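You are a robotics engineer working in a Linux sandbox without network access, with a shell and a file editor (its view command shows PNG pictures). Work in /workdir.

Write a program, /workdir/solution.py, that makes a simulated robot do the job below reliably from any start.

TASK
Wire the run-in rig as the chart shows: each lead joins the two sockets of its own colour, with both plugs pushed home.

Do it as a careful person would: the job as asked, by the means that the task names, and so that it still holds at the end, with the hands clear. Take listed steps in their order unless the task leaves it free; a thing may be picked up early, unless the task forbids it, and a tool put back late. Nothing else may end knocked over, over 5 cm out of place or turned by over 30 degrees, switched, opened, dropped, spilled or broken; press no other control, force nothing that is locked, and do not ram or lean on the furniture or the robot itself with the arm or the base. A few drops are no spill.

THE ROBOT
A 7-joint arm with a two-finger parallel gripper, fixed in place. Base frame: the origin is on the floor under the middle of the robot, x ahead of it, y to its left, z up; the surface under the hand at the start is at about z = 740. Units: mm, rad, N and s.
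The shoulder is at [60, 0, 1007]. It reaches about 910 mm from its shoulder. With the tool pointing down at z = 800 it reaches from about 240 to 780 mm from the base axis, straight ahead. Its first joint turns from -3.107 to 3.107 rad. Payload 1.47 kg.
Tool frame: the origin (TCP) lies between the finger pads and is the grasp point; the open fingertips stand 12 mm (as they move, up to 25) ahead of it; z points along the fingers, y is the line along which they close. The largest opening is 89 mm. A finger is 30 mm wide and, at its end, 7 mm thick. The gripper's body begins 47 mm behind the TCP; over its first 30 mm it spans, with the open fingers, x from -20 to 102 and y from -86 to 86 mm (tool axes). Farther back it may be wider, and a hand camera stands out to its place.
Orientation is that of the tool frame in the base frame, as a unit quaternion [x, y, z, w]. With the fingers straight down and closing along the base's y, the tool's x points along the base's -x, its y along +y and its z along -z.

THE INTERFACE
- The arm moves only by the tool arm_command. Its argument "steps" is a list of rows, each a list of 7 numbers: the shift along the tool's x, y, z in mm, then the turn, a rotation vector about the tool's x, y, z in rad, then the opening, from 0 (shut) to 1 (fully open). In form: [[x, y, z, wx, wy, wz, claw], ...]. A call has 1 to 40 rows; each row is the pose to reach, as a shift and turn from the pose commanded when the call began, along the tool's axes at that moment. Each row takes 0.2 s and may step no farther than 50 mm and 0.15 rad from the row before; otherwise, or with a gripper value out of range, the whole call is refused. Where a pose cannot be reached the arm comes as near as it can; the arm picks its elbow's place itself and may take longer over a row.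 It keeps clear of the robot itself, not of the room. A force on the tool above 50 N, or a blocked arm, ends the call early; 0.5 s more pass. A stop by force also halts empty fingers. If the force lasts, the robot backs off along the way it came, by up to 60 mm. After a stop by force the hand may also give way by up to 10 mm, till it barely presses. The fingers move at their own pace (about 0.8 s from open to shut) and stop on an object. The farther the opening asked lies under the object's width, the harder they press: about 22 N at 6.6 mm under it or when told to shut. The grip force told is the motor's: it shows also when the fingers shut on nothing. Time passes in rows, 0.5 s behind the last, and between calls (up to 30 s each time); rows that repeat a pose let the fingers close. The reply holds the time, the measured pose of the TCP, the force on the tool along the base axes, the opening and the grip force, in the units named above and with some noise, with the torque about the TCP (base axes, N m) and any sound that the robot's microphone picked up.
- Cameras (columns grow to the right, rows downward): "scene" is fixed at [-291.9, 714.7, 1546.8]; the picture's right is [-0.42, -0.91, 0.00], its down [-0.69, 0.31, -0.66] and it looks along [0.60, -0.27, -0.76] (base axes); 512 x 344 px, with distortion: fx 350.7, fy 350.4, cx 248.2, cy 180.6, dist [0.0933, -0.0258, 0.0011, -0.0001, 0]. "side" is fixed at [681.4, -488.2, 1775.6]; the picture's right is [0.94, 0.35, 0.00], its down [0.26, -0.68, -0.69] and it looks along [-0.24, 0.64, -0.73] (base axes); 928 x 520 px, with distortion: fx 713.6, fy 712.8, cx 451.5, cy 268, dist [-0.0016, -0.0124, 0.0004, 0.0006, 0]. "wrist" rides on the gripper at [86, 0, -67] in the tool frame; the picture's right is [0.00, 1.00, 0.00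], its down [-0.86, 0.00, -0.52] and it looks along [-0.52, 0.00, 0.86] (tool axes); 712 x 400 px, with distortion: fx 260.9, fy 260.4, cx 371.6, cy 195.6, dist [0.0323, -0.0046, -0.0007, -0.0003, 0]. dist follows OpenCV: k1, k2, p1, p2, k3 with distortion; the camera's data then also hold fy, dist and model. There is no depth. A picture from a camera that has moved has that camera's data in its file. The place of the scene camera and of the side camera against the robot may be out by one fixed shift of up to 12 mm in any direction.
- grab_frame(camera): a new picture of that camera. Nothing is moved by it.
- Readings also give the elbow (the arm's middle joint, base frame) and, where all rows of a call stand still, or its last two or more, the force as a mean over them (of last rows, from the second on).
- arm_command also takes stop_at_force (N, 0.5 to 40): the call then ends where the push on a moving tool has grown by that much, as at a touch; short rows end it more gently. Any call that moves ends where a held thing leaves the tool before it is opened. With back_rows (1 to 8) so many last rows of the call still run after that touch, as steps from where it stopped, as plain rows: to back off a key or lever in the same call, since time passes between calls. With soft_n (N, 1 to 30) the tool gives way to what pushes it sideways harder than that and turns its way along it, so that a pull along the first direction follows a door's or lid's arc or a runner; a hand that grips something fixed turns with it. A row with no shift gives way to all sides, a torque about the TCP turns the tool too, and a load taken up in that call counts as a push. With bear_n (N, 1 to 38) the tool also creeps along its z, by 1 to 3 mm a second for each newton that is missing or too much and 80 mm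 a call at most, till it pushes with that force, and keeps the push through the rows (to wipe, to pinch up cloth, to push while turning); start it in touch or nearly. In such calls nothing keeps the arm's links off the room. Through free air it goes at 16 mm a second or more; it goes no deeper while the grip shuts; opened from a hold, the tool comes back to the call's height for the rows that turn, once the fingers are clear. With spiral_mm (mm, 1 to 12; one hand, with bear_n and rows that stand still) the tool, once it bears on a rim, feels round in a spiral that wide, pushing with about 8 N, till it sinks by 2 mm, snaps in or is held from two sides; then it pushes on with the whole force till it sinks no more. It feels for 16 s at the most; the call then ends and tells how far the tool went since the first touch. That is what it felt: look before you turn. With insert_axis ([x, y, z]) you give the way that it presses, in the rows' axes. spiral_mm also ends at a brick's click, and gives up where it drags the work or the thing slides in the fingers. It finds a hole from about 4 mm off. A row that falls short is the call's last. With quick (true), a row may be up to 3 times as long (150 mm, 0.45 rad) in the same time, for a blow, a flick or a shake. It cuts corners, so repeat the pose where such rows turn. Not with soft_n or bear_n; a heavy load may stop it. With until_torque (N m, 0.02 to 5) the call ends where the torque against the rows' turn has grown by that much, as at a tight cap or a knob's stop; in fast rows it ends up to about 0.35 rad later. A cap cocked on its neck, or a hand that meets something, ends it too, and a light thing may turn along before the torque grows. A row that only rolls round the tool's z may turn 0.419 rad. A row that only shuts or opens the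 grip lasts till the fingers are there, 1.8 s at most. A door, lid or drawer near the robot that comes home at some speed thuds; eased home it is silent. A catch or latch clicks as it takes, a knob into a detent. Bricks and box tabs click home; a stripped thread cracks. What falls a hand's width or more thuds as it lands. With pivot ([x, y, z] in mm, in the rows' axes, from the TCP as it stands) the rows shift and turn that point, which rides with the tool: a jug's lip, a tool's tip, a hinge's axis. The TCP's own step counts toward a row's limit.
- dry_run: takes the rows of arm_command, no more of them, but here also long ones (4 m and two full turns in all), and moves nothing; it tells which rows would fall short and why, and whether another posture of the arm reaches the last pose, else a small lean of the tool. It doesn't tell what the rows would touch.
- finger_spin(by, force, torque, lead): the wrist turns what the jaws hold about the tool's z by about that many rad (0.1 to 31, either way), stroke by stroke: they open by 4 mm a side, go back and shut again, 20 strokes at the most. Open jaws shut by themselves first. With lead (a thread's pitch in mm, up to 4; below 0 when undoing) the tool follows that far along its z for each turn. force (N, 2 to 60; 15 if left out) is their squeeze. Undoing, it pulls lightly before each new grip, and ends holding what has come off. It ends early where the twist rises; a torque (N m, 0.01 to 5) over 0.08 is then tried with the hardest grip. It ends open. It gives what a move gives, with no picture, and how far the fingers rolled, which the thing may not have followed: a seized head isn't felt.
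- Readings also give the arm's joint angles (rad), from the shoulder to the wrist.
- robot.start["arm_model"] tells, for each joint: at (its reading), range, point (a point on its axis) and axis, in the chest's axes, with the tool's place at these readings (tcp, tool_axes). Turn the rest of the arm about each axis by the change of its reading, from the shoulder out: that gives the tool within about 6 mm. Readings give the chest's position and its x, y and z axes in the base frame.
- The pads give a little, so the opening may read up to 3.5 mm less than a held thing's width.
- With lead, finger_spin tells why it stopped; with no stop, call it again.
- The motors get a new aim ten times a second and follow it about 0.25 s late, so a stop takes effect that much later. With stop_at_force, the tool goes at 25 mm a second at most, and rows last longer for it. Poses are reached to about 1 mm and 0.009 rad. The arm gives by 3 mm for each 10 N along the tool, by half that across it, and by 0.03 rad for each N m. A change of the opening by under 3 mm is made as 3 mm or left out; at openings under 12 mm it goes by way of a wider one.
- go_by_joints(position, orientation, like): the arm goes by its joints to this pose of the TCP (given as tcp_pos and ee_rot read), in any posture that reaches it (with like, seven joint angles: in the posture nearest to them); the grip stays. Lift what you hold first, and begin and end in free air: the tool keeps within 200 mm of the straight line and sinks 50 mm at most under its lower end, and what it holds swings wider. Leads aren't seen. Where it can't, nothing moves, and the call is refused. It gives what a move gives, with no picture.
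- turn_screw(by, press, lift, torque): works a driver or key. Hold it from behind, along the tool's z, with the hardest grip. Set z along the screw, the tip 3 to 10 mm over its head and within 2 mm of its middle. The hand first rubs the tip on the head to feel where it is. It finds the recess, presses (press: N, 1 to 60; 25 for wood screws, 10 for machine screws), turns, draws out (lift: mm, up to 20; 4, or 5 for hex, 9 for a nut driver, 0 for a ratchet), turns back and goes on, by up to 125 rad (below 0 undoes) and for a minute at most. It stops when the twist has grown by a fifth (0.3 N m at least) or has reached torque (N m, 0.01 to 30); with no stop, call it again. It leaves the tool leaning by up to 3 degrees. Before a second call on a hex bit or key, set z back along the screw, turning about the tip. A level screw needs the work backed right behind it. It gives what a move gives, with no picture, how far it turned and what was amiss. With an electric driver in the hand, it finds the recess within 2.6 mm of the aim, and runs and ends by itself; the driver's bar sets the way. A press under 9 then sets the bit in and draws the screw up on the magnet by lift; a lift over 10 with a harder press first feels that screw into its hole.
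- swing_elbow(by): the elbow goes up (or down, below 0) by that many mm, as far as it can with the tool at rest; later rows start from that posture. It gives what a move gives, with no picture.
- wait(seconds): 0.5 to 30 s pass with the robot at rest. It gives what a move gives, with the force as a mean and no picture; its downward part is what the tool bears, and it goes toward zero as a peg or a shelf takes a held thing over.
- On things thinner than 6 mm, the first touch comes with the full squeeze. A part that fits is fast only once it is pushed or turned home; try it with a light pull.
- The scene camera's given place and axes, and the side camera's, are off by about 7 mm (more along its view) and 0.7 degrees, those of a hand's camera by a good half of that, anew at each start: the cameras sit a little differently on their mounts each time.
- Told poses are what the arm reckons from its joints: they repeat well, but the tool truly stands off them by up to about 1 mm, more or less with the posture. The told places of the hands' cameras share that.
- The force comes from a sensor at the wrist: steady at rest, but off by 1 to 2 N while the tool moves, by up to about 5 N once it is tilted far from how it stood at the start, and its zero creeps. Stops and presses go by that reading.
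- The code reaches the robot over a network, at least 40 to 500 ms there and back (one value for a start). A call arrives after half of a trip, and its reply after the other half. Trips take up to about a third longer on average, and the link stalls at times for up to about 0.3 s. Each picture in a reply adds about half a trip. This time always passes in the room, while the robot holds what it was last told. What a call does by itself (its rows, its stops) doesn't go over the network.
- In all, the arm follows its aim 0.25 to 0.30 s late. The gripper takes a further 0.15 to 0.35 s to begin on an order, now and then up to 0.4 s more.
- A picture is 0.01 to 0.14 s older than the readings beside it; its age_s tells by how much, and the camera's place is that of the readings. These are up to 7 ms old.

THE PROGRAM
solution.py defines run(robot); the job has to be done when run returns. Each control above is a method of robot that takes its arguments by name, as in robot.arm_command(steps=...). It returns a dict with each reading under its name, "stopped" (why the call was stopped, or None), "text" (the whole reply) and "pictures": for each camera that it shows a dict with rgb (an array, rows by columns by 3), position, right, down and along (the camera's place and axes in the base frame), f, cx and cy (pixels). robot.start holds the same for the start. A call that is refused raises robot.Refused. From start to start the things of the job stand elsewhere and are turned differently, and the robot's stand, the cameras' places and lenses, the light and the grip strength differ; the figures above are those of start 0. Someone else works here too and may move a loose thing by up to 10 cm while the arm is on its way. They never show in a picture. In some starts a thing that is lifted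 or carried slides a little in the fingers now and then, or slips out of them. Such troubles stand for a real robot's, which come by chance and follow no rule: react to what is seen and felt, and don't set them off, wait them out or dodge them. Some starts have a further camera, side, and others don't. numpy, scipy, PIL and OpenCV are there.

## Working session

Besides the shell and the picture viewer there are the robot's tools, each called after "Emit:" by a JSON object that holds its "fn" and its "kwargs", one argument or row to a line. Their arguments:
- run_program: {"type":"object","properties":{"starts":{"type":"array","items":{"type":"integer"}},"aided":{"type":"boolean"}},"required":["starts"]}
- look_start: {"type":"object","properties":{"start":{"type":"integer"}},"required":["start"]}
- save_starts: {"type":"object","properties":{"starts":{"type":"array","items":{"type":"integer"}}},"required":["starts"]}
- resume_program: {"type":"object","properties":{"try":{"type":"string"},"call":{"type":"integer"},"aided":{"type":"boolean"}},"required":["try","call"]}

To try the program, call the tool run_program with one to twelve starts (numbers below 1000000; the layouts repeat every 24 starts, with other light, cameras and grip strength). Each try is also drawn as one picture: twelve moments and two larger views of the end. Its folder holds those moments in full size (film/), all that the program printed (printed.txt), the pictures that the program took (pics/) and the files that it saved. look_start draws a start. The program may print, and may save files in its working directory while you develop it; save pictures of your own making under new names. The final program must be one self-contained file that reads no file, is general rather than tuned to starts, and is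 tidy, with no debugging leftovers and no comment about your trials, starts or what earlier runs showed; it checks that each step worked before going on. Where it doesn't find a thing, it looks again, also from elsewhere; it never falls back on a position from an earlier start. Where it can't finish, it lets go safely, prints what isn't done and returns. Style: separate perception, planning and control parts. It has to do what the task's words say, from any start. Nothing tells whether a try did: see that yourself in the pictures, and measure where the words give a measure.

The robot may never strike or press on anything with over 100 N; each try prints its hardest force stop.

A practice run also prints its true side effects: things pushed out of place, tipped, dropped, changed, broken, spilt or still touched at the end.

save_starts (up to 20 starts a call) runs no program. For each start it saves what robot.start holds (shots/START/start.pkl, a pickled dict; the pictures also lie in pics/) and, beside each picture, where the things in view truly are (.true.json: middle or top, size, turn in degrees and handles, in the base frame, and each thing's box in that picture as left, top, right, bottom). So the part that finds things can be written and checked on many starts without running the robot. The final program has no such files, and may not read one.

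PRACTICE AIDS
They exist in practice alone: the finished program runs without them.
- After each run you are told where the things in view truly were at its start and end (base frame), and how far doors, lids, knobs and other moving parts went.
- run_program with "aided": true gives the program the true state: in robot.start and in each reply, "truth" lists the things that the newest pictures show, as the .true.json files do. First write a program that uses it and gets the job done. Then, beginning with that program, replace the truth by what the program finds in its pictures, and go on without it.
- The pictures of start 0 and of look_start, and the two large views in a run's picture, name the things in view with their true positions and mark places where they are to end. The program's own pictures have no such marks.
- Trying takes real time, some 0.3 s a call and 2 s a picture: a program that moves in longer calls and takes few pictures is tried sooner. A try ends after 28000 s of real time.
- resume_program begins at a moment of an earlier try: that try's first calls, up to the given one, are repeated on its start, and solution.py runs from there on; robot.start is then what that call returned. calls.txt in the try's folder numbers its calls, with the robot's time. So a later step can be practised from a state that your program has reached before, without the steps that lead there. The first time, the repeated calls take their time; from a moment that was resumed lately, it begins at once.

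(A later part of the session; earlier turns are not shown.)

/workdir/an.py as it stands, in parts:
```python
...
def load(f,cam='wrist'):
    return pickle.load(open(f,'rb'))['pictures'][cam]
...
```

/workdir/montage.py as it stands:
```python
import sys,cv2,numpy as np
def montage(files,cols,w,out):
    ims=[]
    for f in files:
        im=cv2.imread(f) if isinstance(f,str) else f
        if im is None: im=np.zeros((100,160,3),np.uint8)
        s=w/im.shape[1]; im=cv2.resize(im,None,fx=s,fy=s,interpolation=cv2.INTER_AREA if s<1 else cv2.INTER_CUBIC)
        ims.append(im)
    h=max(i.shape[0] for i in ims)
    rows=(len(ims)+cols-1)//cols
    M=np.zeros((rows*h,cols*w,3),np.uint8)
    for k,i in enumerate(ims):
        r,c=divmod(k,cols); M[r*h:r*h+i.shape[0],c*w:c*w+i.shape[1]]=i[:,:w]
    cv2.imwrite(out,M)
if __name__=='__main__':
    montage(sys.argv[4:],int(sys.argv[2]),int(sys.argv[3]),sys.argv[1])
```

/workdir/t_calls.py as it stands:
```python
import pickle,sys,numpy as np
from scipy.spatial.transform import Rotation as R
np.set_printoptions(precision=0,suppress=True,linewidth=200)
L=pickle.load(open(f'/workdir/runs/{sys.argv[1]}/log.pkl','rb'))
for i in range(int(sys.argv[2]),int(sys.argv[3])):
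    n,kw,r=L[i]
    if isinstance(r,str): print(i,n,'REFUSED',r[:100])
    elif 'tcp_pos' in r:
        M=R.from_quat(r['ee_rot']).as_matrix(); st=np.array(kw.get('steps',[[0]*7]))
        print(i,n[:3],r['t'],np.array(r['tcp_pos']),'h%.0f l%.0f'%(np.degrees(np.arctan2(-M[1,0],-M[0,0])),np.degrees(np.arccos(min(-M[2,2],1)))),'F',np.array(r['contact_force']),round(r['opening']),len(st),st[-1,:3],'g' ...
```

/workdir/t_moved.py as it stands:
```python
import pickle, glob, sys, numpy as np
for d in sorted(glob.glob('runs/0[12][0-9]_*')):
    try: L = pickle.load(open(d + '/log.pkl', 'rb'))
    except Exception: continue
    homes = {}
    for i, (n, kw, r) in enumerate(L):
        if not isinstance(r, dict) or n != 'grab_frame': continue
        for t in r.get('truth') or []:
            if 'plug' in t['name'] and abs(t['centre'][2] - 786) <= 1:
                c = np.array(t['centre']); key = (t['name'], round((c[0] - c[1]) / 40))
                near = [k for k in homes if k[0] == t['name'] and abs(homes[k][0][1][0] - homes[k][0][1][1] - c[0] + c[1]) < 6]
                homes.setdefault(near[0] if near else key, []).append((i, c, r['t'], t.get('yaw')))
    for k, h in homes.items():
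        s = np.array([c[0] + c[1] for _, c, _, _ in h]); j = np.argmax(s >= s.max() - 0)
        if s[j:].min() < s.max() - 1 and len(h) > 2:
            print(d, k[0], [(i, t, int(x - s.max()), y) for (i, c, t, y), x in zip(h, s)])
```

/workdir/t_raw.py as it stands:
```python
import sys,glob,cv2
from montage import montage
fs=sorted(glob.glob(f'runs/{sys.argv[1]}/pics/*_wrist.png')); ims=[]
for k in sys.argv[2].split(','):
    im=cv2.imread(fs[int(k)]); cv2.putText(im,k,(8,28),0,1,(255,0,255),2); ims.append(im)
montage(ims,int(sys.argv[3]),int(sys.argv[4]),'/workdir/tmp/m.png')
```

```bash
cd /workdir && sed -i "s/r\['t'\], t.get/r.get('t'), t.get/" t_moved.py && python3 t_moved.py | cut -c1-900; python3 t_raw.py 025_start145 20,21,22,44,45,46,48,51,69,71,72,73 3 620
```

```text
runs/012_start57 green plug [(89, None, -61, -45.0), (96, None, 0, -45.0), (100, None, 0, -45.0), (106, None, 0, -45.0), (113, None, 0, -45.0), (115, None, 0, -45.0), (119, None, 0, -45.0), (125, None, 0, -45.0), (132, None, 0, -45.0), (134, None, 0, -45.0), (140, None, 0, -44.0), (150, None, -4, -45.0), (156, None, -4, -45.0), (163, None, -4, -45.0), (165, None, -4, -45.0), (171, None, -4, -45.0), (178, None, -4, -45.0), (180, None, -4, -45.0), (186, None, -4, -45.0), (196, None, -4, -45.0), (198, None, -4, -45.0), (200, None, -4, -45.0), (210, None, 0, -45.0), (212, None, 0, -45.0), (216, None, 0, -45.0)]
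runs/013_start49 red plug [(2, None, 0, -44.0), (4, None, 0, -44.0), (6, None, 0, -44.0), (8, None, 0, -44.0), (10, None, 0, -44.0), (20, None, 0, -44.0), (22, None, 0, -44.0), (24, None, 0, -44.0), (34, None, 0, -44.0), (36, None, 0, -44.0), (38, None, 0, -44.0), (48, None, 0, -42.0), (53, None, -2, -45.0), (55, None, -2, -45.0), (57, None, -2, -45.0), (67, None, 0, -45.0), (69, None, 0, -45.0), (71, None, 0, -45.0), (73, None, 0, -45.0), (75, None, 0, -45.0), (77, None, 0, -45.0), (79, None, 0, -45.0), (81, None, 0, -45.0), (83, None, 0, -45.0), (85, None, 0, -45.0), (87, None, 0, -45.0), (89, None, 0, -45.0), (91, None, 0, -45.0), (93, None, 0, -45.0), (95, None, 0, -45.0), (97, None, 0, -45.0), (106, None, 0, -45.0), (108, None, 0, -45.0), (111, None, 0, -45.0), (117, None, 0, -45.0), (124, None, 0, -45.0), (126, None, 0, -45.0), (128, None, 0, -45.0), (130, None, 0, -45.0), (132, No
runs/013_start49 red plug [(2, None, -1, -43.0), (4, None, -1, -43.0), (6, None, -1, -43.0), (8, None, -1, -43.0), (10, None, -1, -43.0), (20, None, 0, -44.0), (22, None, 0, -44.0), (24, None, 0, -44.0), (34, None, 0, -44.0), (36, None, 0, -44.0), (38, None, 0, -44.0), (48, None, 0, -44.0), (53, None, -4, -45.0), (55, None, -4, -45.0), (57, None, -4, -45.0), (67, None, -4, -45.0), (69, None, -4, -45.0), (71, None, -4, -45.0), (73, None, -4, -45.0), (75, None, -4, -45.0), (77, None, -4, -45.0), (79, None, -4, -45.0), (81, None, -4, -45.0), (83, None, -4, -45.0), (85, None, -4, -45.0), (87, None, -4, -45.0), (89, None, -4, -45.0), (91, None, -4, -45.0), (93, None, -4, -45.0), (95, None, -4, -45.0), (97, None, -4, -45.0), (106, None, -4, -45.0), (108, None, -4, -45.0), (111, None, -4, -45.0), (117, None, -4, -45.0), (124, None, -4, -45.0), (126, None, -4, -45.0), (128, None, -4, -45.0), (13
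runs/015_start76 red plug [(164, None, -58, -45.0), (171, None, 0, -45.0), (174, None, 0, -45.0), (180, None, 0, -45.0), (187, None, 0, -45.0), (190, None, 0, -45.0), (195, None, 0, -45.0), (201, None, 0, -45.0), (208, None, 0, -45.0), (211, None, 0, -45.0), (214, None, 0, -45.0), (217, None, 0, -45.0), (227, None, 0, -45.0), (233, None, 0, -45.0), (235, None, 0, -45.0), (244, None, 0, -45.0), (247, None, 0, -45.0), (256, None, 0, -45.0), (259, None, 0, -45.0), (262, None, 0, -45.0), (267, None, 0, -45.0), (270, None, 0, -45.0), (273, None, 0, -45.0), (276, None, 0, -45.0), (279, None, 0, -45.0), (290, None, -3, -45.0), (293, None, -3, -45.0), (298, None, -3, -45.0), (307, None, -3, -45.0), (310, None, -3, -45.0), (313, None, -3, -45.0), (321, None, -3, -45.0), (323, None, -3, -45.0), (330, None, -2, -45.0), (333, None, -2, -45.0), (339, None, -2, -45.0), (349, None, -2, -45.0), (354, No
runs/015_start77 green plug [(105, None, -59, -45.0), (112, None, 0, -45.0), (115, None, 0, -45.0), (121, None, 0, -45.0), (128, None, 0, -45.0), (131, None, 0, -45.0), (137, None, 0, -45.0), (144, None, 0, -45.0), (147, None, 0, -45.0), (153, None, 0, -45.0), (160, None, 0, -45.0), (163, None, 0, -45.0), (172, None, 0, -45.0), (177, None, 0, -45.0), (183, None, 0, -45.0), (190, None, 0, -45.0), (195, None, 0, -45.0), (198, None, 0, -45.0), (207, None, -1, -44.0), (210, None, -1, -44.0), (213, None, -1, -44.0), (221, None, -1, -44.0), (224, None, -1, -44.0), (233, None, -2, -46.0)]
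runs/015_start80 green plug [(143, None, -59, -45.0), (153, None, 0, -45.0), (158, None, 0, -45.0), (161, None, 0, -45.0), (170, None, -1, -44.0), (173, None, -1, -44.0), (182, None, -1, -45.0), (185, None, -1, -45.0), (190, None, -1, -45.0), (195, None, -1, -46.0), (198, None, -1, -46.0), (204, None, -1, -46.0), (209, None, -1, -46.0), (215, None, -1, -45.0), (225, None, -1, -45.0), (228, None, -1, -45.0), (237, None, -1, -45.0), (239, None, -1, -45.0), (245, None, -1, -45.0), (248, None, -1, -45.0), (254, None, -1, -45.0), (261, None, -1, -45.0), (264, None, -1, -45.0), (271, None, -1, -45.0), (274, None, -1, -45.0), (282, None, -1, -45.0), (285, None, -1, -45.0), (291, None, -1, -44.0), (301, None, -2, -44.0), (303, None, -2, -44.0), (306, None, -2, -44.0), (309, None, -2, -44.0), (312, None, -2, -44.0)]
runs/025_start777001 green plug [(84, None, -57, -45.0), (91, None, 0, -45.0), (95, None, 0, -45.0), (105, None, 0, -45.0), (112, None, 0, -45.0), (118, None, 0, -45.0), (124, None, 0, -45.0), (134, None, 0, -45.0), (141, None, 0, -45.0), (149, None, 0, -45.0), (155, None, 0, -45.0), (165, None, 0, -45.0), (172, None, 0, -45.0), (176, None, 0, -45.0), (186, None, 0, -45.0), (193, None, 0, -45.0), (197, None, 0, -45.0), (199, None, 0, -45.0), (209, None, 0, -45.0), (219, None, 0, -45.0), (223, None, 0, -45.0), (229, None, 0, -45.0), (242, None, 0, -45.0), (248, None, 0, -45.0), (258, None, 0, -45.0), (265, None, 0, -45.0), (271, None, 0, -45.0), (281, None, 0, -45.0), (288, None, 0, -45.0), (292, None, 0, -45.0), (305, None, -4, -45.0), (309, None, -4, -45.0), (313, None, -4, -45.0), (326, None, -4, -44.0), (330, None, -4, -44.0), (334, None, -4, -44.0), (347, None, -4, -45.0), (351, None
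```

View /workdir/tmp/m.png

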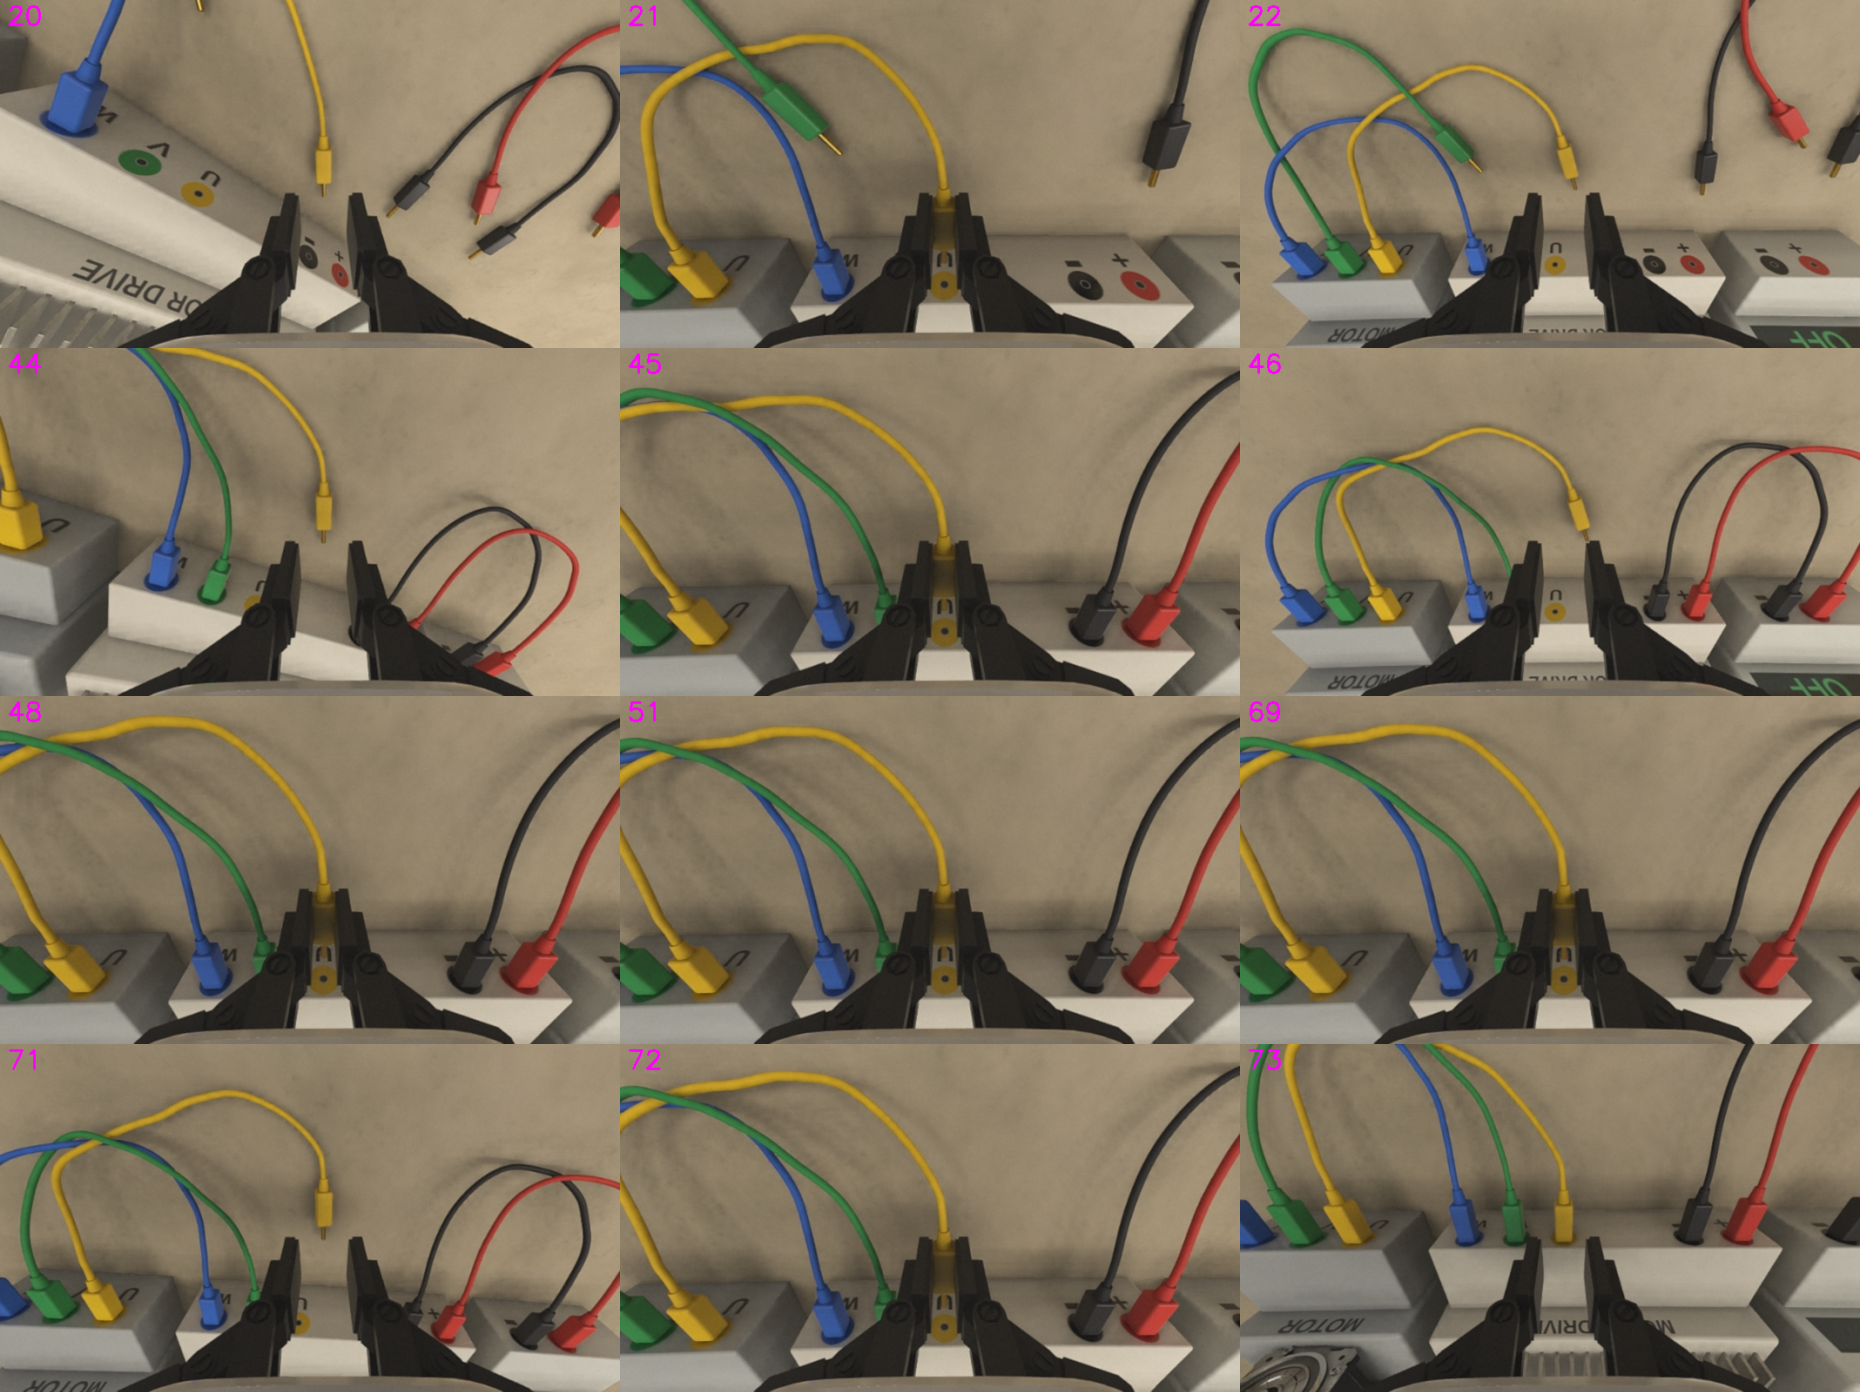

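```bash
cd /workdir && sed -n '/ 683.4/,$p' runs/025_start777001/trace.txt | cut -c1-150 | grep -v "loose\|picture" ; python3 - <<'EOF'
import pickle
for d, a, b in (('013_start49', 55, 70), ('012_start57', 198, 212), ('015_start76', 354, 420)):
    L = pickle.load(open(f'runs/{d}/log.pkl', 'rb'))
    print(d, [(i, r.get('t'), r.get('heard')) for i, (n, kw, r) in enumerate(L) if a <= i <= b and isinstance(r, dict) and r.get('heard')])
EOF
grep -n " gap \|SOUND\|shut" runs/013_start49/trace.txt | head -30 | cut -c1-80; python3 t_calls.py 025_start777001 290 306 | cut -c1-220
```

```text
 683.4    NO BODY
 683.4    pin None None
 683.4    hole [ 0.  -0.  -0.7]
 686.2    STOP call 282 force [4.8, -2.1, -1.1] 13.1
 686.2    set down [-180.  -100.     6.5] h0
 693.7    STOP call 283 force [5.9, 0.3, -3.2] 12.8
 699.5    STOP call 285 force [-0.1, -0.3, 0.8] 12.8
 705.4 MOVE ('green', '[-78.5 -79.7   6.3] h11', '0.58', 5) []
 705.4    pick ('cord', 'set 121', 26.0, 0.8, 'lean 0', 'STAGE', '', '0.1 7.7 7.7', '[-0.   1.7]')
 716.6    pick ('cord', 'set 127', 26.0, 0.8, 'lean 0', 'STAGE', '', '0.0 7.2 7.2', '[-0.   1.5]')
 730.4    shut 3.2 True force 28.0
 730.4    grasp [-126.5    0.    19. ]
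 730.4    set down [-180.  -100.     6.5] h65
 740.8    STOP call 301 force [2.0, 0.9, 0.8] 3.2
 748.3 MOVE ('green', '[-100.9  -94.6    6.5] h32', '0.66', 5) []
 748.3    pick ('body', 'set 8', 26.0, 5.3, 'lean 0', 'direct', '', '5.4 5.4 5.5', '[-0.   2.5]')
 757.4    pick ('cord', 'set 108', 26.0, 0.8, 'lean 0', 'STAGE', '', '1.5 8.7 9.2', '[-0.   1.9]')
 779.1    shut 2.4 True force 28.0
 779.1    grasp [-109.1    0.    19.9]
 779.1    set down [-180.  -120.     6.5] h65
 789.4    STOP call 322 force [1.0, 0.2, 0.5] 1.6
 805.2 search green True
 805.2 MOVE ('green', '[-142.7 -133.6    6.4] h40', '0.97', 5) []
 805.2    pick ('cord', 'set 90', 26.0, 0.8, 'lean 0', 'STAGE', '', '0.0 6.8 6.8', '[-0.   1.9]')
 811.7    pick ('cord', 'set 90', 26.0, 0.8, 'lean 0', 'STAGE', '', '0.0 6.8 6.8', '[-0.   1.9]')
 825.3    shut 3.2 True force 28.1
 825.3    grasp [-90.4   0.   18.9]
 825.3    set down [-180.  -120.     6.5] h65
 839.9 MOVE ('green', '[-165.4 -128.7    6.5] h58', '0.98', 5) []
 839.9    pick ('body', 'set 8', 21.0, 1.5, 'lean 0', 'direct', '', '4.2 4.6 4.6', '[-0.  2.]')
 849.6    pick ('body', 'set 8', 21.0, 1.5, 'lean 0', 'direct', '', '3.8 4.2 4.2', '[-0.  2.]')
 862.0    shut 12.8 True force 28.0
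 862.0    grasp [-8.1 -0.  20.3]
 873.6    pin [-0.5 -0.  -0.1] pitch 0.1
 873.6    hole [ 0.   0.1 -0.8]
 877.8    depth [ 4.8  0.2 -0.4] F [-5.1  1.1  2.3]
 880.2    SOUND snap
 881.2    depth [16.5  0.  -0.7] F [-3.   1.1  1. ]
 885.5    gap 5 0.1
 885.5 MOVE None []
 894.3    gap 8 2.3
 904.6    gap 8 2.9
 904.6    gap 8 2.5
 923.0    shut 13.1 True force 27.6
 932.9    gap 8 0.1
 932.9    gap 9 0.8
 932.9    gap 7 0.2
 941.3    gap 4 0.0
 941.3    gap 5 -0.5
 941.3    gap 6 0.0
 949.2    gap 2 -0.1
 949.2    gap 3 0.2
 962.3    by joints [1.028, 0.485, 0.325, 1.447, -0.157, 1.237, -2.56]
 964.7    gap 0 0.0
 964.7    gap 1 -0.1
013_start49 []
012_start57 []
015_start76 []
3: 614.8    gap 8 -0.1
4: 614.8    gap 9 0.9
5: 614.8    gap 7 0.1
7: 619.2    gap 4 0.3
8: 619.2    gap 5 0.2
9: 619.2    gap 6 -0.6
11: 623.5    gap 2 0.5
12: 623.5    gap 3 5.4
15: 629.8    gap 3 5.6
16: 629.8    gap 3 5.8
17: 638.8    shut 13.2
18: 644.6    SOUND snap
20: 649.7    gap 3 2.7
23: 657.0    gap 3 1.7
25: 657.0    gap 3 None
26: 666.2    shut 13.6
29: 677.2    gap 3 2.3
32: 685.3    gap 3 1.3
33: 685.3    gap 3 1.4
34: 694.7    shut 12.8
35: 698.0    SOUND pop
45: 723.4    gap 0 1.3
48: 731.5    gap 0 1.5
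49: 731.5    gap 0 1.4
50: 740.3    shut 13.2
52: 751.3    gap 0 0.5
53: 751.3    gap 1 0.1
117: 864.0    shut 2.8
133: 905.0    shut 13.2
139: 929.1    SOUND snap
290 arm 715.2 [431. 258. 955.] h119 l1 F [ 0. -0.  0.] 27 11 [ 91. -58.   0.] g None J [0.9, -0.1, -0.3, 2.1, -0.0, 1.0, 1.7]  
291 arm 716.6 [433. 258. 837.] h119 l0 F [ 0. -0.  0.] 27 4 [  0.  -0. 118.] g None J [0.9, 0.1, -0.3, 2.3, 0.1, 0.7, 1.6]  
293 arm 719.2 [438. 252. 816.] h128 l1 F [ 0. -0.  0.] 27 3 [ 8. -1. 20.] g None J [0.9, 0.2, -0.3, 2.3, 0.1, 0.7, 1.4]  
294 arm 721.9 [438. 252. 766.] h128 l1 F [ 0. -0.  1.] 27 8 [-0.  0. 50.] g 5 J [0.9, 0.3, -0.3, 2.3, 0.2, 0.5, 1.4]  
295 arm 723.1 [438. 252. 766.] h128 l1 F [ 0. -0.  1.] 19 1 [0. 0. 0.] g None J [0.9, 0.3, -0.3, 2.3, 0.2, 0.5, 1.4]  
296 arm 724.5 [438. 252. 766.] h128 l1 F [ 0. -0.  1.] 16 1 [0. 0. 0.] g None J [0.9, 0.3, -0.3, 2.3, 0.2, 0.5, 1.4]  
297 arm 725.8 [438. 252. 766.] h128 l1 F [ 0. -0.  1.] 12 1 [0. 0. 0.] g None J [0.9, 0.3, -0.3, 2.3, 0.2, 0.5, 1.4]  
298 arm 727.1 [438. 252. 766.] h128 l1 F [ 1. -0.  1.] 8 1 [0. 0. 0.] g None J [0.9, 0.3, -0.3, 2.3, 0.2, 0.5, 1.4]  
299 arm 728.5 [438. 252. 766.] h128 l1 F [ 1. -0.  1.] 6 1 [0. 0. 0.] g None J [0.9, 0.3, -0.3, 2.3, 0.2, 0.5, 1.4]  
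300 arm 730.4 [438. 252. 766.] h128 l1 F [ 1. -0.  1.] 3 4 [0. 0. 0.] g None J [0.9, 0.3, -0.3, 2.3, 0.2, 0.5, 1.4]  
301 arm 740.8 [445. 212. 787.] h119 l1 F [2. 1. 1.] 3 4 [ 71.  42. -18.] g 7 J [0.9, 0.2, -0.4, 2.4, 0.2, 0.5, 1.4] stopped in row 3: the force on the tool changed by as much a 
302 arm 742.2 [446. 214. 769.] h120 l1 F [3. 2. 1.] 3 1 [ 0.  0. 19.] g 4 J [0.9, 0.3, -0.3, 2.4, 0.2, 0.5, 1.4]  
303 arm 744.2 [444. 212. 768.] h119 l1 F [ 0. -0.  0.] 24 4 [0. 0. 0.] g None J [0.9, 0.3, -0.3, 2.4, 0.2, 0.5, 1.4]  
304 arm 748.3 [445. 212. 855.] h119 l1 F [ 0. -0.  0.] 24 2 [ -0.  -2. -87.] g 8 J [0.9, 0.1, -0.4, 2.3, 0.0, 0.7, 1.5]  
```

```bash
cd /workdir && grep -c "NO BODY" runs/01[2-9]_*/trace.txt runs/02*/trace.txt | grep -v ":0"; cat t_body.py; cat t_pin.py | head -40
```

```text
runs/012_start57/trace.txt:1
runs/013_start49/trace.txt:1
runs/014_start49/trace.txt:8
runs/015_start78/trace.txt:1
runs/025_start145/trace.txt:10
runs/025_start777001/trace.txt:1
from rp import *
R=Run('007').cal(); b=R.b
txt=open(R.dir+'/printed.txt').read().splitlines()
k=0;sock=None;held=None
for l in txt:
    m=re.search(r'picture (\d+)',l)
    if m: k=int(m.group(1))
    m=re.search(r"MOVE \('(\w+)'.*, (\d)\)",l)
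    if m: col,sock=m.group(1),int(m.group(2))
    m=re.search(r'grasp \[(.*)\]',l)
    if m: held=np.array(m.group(1).split(),float); first=True
    if ' held ' in l and first:
        first=False
        v=R.view(k,13); plug=v.tool*Pose(held,np.diag([-1.,1,-1]))
        top = plug.to_base(grid(np.arange(-15, -4), (-3, 0, 3), [BODY_HALF]))
        pin=find_pin(v,plug)
        print(k,col,{c:round(float(v.sample(top,v.maps[c]).mean()),2) for c in COLOURS},pin and np.array(pin))
    if ' gap ' in l:
        s=int(l.split()[2]); v=R.view(k,24); top=b.rig.seat(s).to_base(grid(np.arange(-15, -4), (-3, 0, 3), [BODY_HALF]))
        g=seat_gap(v,b.rig,s); print('     seat',k,s,round(float(v.sample(top,v.maps[SOCKETS[s][0]]).mean()),2),g and round(g,1))
from rp import *
R=Run(sys.argv[1]).cal(); b=R.b; print(b.mount)
txt=open(R.dir+'/printed.txt').read().splitlines()
ims=[]
for i,l in enumerate(txt):
    m=re.search(r'picture (\d+)',l)
    if m: k=int(m.group(1))
    m=re.search(r"MOVE \('(\w+)'.*, (\d)\)",l)
    if m: col,sock=m.group(1),int(m.group(2))
    m=re.search(r'grasp \[(.*)\]',l)
    if m: held=np.array(m.group(1).split(),float); first=True
    if ' pin ' in l and first:
        first=False
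        v=R.view(k,13); plug=v.tool*Pose(held,np.diag([-1.,1,-1]))
        xs,ys=np.arange(-45,75,.25),np.arange(-16,16.01,.25)
        im=v.sample(plug.to_base(grid(xs,ys,[0]))).reshape(len(xs),len(ys),3)[::-1,::-1,::-1].clip(0,255).astype(np.uint8).copy()
        im=(255*(im/255.)**.7).astype(np.uint8)
        for y in range(0,len(xs),8): im[y:y+2,len(ys)//2]=(255,255,255)
        im[int((75-30)/.25),:20]=(255,0,255)
        d=[t for t in txt[i:i+4] if 'depth' in t]
        cv2.putText(im,l.split('pin')[1].replace(' ','')[:16] if 0 else str(k)+(' MISS' if d and float(d[0].split('[')[1].split()[0])<3 else ''),(2,14),0,.5,(255,0,255),2)
        ims.append(cv2.resize(im,None,fx=1.4,fy=1.4,interpolation=cv2.INTER_CUBIC))
        own=v.sample(plug.to_base(grid(np.arange(-36,-26,.5),ys,[0])),v.maps[col]).reshape(-1,len(ys)).mean(0)*(np.abs(ys)<5.5)
        print(k,col,l.split('pin')[1],'boot',round(own@ys/own.sum(),2),d and d[0].split('depth')[1])
cv2.imwrite('tmp/m.png',np.hstack(ims[:11]))
```

```bash
cd /workdir && ls && cat build.sh && wc -l parts/* && cat parts/p0_head.py
```

```text
__pycache__
an.py
base.py
build.sh
lg.sh
mkresume.py
montage.py
parts
pics
rp.py
runs
shots
solution.py
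start0
t_body.py
t_cal2.py
t_calerr.py
t_calls.py
t_carve.py
t_g.py
t_gap.py
t_gap2.py
t_gap3.py
t_gap4.py
t_gapdata.py
t_grasps.py
t_hand.py
t_lay.py
t_loop.py
t_miss.py
t_moved.py
t_order.py
t_pin.py
t_plan.py
t_raw.py
t_s.py
t_see.py
t_see2.py
t_short.py
t_sock.py
t_states.py
t_stats.py
t_tr.py
t_tug.py
t_why.py
tmp
#!/bin/sh
cd /workdir
if [ "$1" = dev ]; then cat parts/p0_head.py parts/p1_see.py parts/p2_plan.py parts/p3_do.py parts/p9_dev.py > solution.py
else cat parts/p0_head.py parts/p1_see.py parts/p2_plan.py parts/p3_do.py > solution.py; fi
python3 -m py_compile solution.py && wc -l solution.py
  148 parts/p0_head.py
  712 parts/p1_see.py
  393 parts/p2_plan.py
  487 parts/p3_do.py
   76 parts/p9_dev.py
 1816 total
"""Wires the run-in rig: every lead is plugged into the two sockets of its own colour.

Perception  finds the socket row, calibrates the hand camera on it and fits a plug model to pictures.
Planning    chooses the next plug, its socket, a free grip and a posture of the arm.
Control     picks, carries, lines up, pushes home and checks each plug.
Units are mm, rad and N; places are in the base frame unless a name says otherwise.
"""
import functools
import itertools

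import cv2
import numpy as np
from scipy import ndimage
from scipy.optimize import least_squares
from scipy.spatial import cKDTree
from scipy.spatial.transform import Rotation

UP = np.array([0.0, 0.0, 1.0])
COLOURS = ("red", "black", "yellow", "green", "blue")
NOMINAL_BENCH_Z = 740.0

# The rig in its own frame: x into the socket face, y to the left, z up from the bench.
SOCKETS = (("red", 241), ("black", 204), ("red", 126), ("black", 89), ("yellow", -9),
           ("green", -46), ("blue", -83), ("yellow", -167), ("green", -204), ("blue", -241))
SOCKET_HEIGHT = 46.2
DISC_RADIUS = 10.5
RIG_BOXES = (((0, 72), (-266, 312), (0, 60)),
             ((69, 240), (-270, 314), (0, 128)),
             ((85, 240), (-262, -145), (0, 182)),
             ((220, 450), (-240, 240), (0, 270)))

# A plug in its own frame: x along the pin, from the middle of its length.
PIN_TIP, BODY_FRONT, BODY_REAR, BOOT_END = 30.0, 12.0, -18.0, -30.0
BODY_HALF, PIN_RADIUS, CORD_RADIUS = 6.5, 2.0, 2.2
PIN_LENGTH = PIN_TIP - BODY_FRONT
CORD_LENGTH = 290.0

MAX_OPENING = 88.8


# ======================================================================== geometry

def unit(v):
    return np.asarray(v, float) / np.linalg.norm(v)


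def turn(rotvec):
    return cv2.Rodrigues(np.array(rotvec, float))[0]


def rotvec_of(matrix):
    return Rotation.from_matrix(matrix).as_rotvec()


def level(heading):
    return np.array([np.cos(heading), np.sin(heading), 0.0])


def heading_of(v):
    return float(np.arctan2(v[1], v[0]))


def wrap(angle):
    return (angle + np.pi) % (2 * np.pi) - np.pi


def grid(*values):
    return np.stack(np.meshgrid(*values, indexing="ij"), -1).reshape(-1, len(values)).astype(float)


def corners(box):
    return grid(*box)


def box_distance(points, box):
    """Distance of points from an axis-parallel box; negative inside it."""
    low, high = np.array(box, float).T
    excess = np.maximum(low - points, points - high)
    return np.linalg.norm(np.maximum(excess, 0), axis=-1) + np.minimum(excess.max(-1), 0)


class Pose:
    """A frame: its origin p and its axes as the columns of R."""

    def __init__(self, p, R):
        self.p, self.R = np.array(p, float), np.array(R, float)

    @classmethod
    def lying(cls, p, heading):
        return cls(p, turn(heading * UP))

    @property
    def heading(self):
        return heading_of(self.R[:, 0])

    def __mul__(self, other):
        return Pose(self.p + self.R @ other.p, self.R @ other.R)

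    def inverse(self):
        return Pose(-self.R.T @ self.p, self.R.T)

    def to_base(self, points):
        return np.asarray(points, float) @ self.R.T + self.p

    def to_local(self, points):
        return (np.asarray(points, float) - self.p) @ self.R

    def shifted(self, shift):
        return Pose(self.p + shift, self.R)

    def at_height(self, z):
        return Pose([self.p[0], self.p[1], z], self.R)

    def nudged(self, step):
        """Moved by a shift and a rotation vector in its own axes."""
        return self * Pose(step[:3], turn(step[3:6]))

    def step_to(self, other):
        """The shift and rotation vector, in its own axes, that lead to another pose."""
        return np.r_[self.to_local(other.p), rotvec_of(self.R.T @ other.R)]

    def near(self, other, distance, angle):
        step = self.step_to(other)
        return np.linalg.norm(step[:3]) < distance and np.linalg.norm(step[3:]) < angle


def tool_pose(p, heading, lean=0.0, roll=0.0):
    """The hand pointing down with its camera looking along heading; lean tips the fingers that way."""
    forward = level(heading)
    axes = np.column_stack([-forward, np.cross(UP, forward), -UP])
    return Pose(p, axes @ turn([0, -lean, 0]) @ turn([roll, 0, 0]))


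def finger_reach(opening):
    """How far the fingertips stand ahead of the TCP."""
    return float(np.interp(opening, [0, 26, 44, 66, 89], [25.6, 25.4, 23.8, 19.5, 12.0]))


def hand_boxes(opening):
    """Boxes in the tool frame that enclose the hand, the two fingertips first."""
    half, tip = opening / 2, finger_reach(opening)
    steps = ((15.3, 7.5, 0, 21), (16, 12.5, 21, 39), (18, 22, 39, 50), (20, 28, 50, 60), (20, 36, 60, 75))
    fingers = [((-x, x), tuple(sorted((side * half, side * (half + y)))), (tip - far, tip - near))
               for x, y, near, far in steps for side in (-1, 1)]
    return fingers + [((-20, 34), (-58, 58), (-77, -50)), ((-65, 45), (-62, 62), (-220, -77)),
                      ((66, 102), (-18, 18), (-95, -47))]
```

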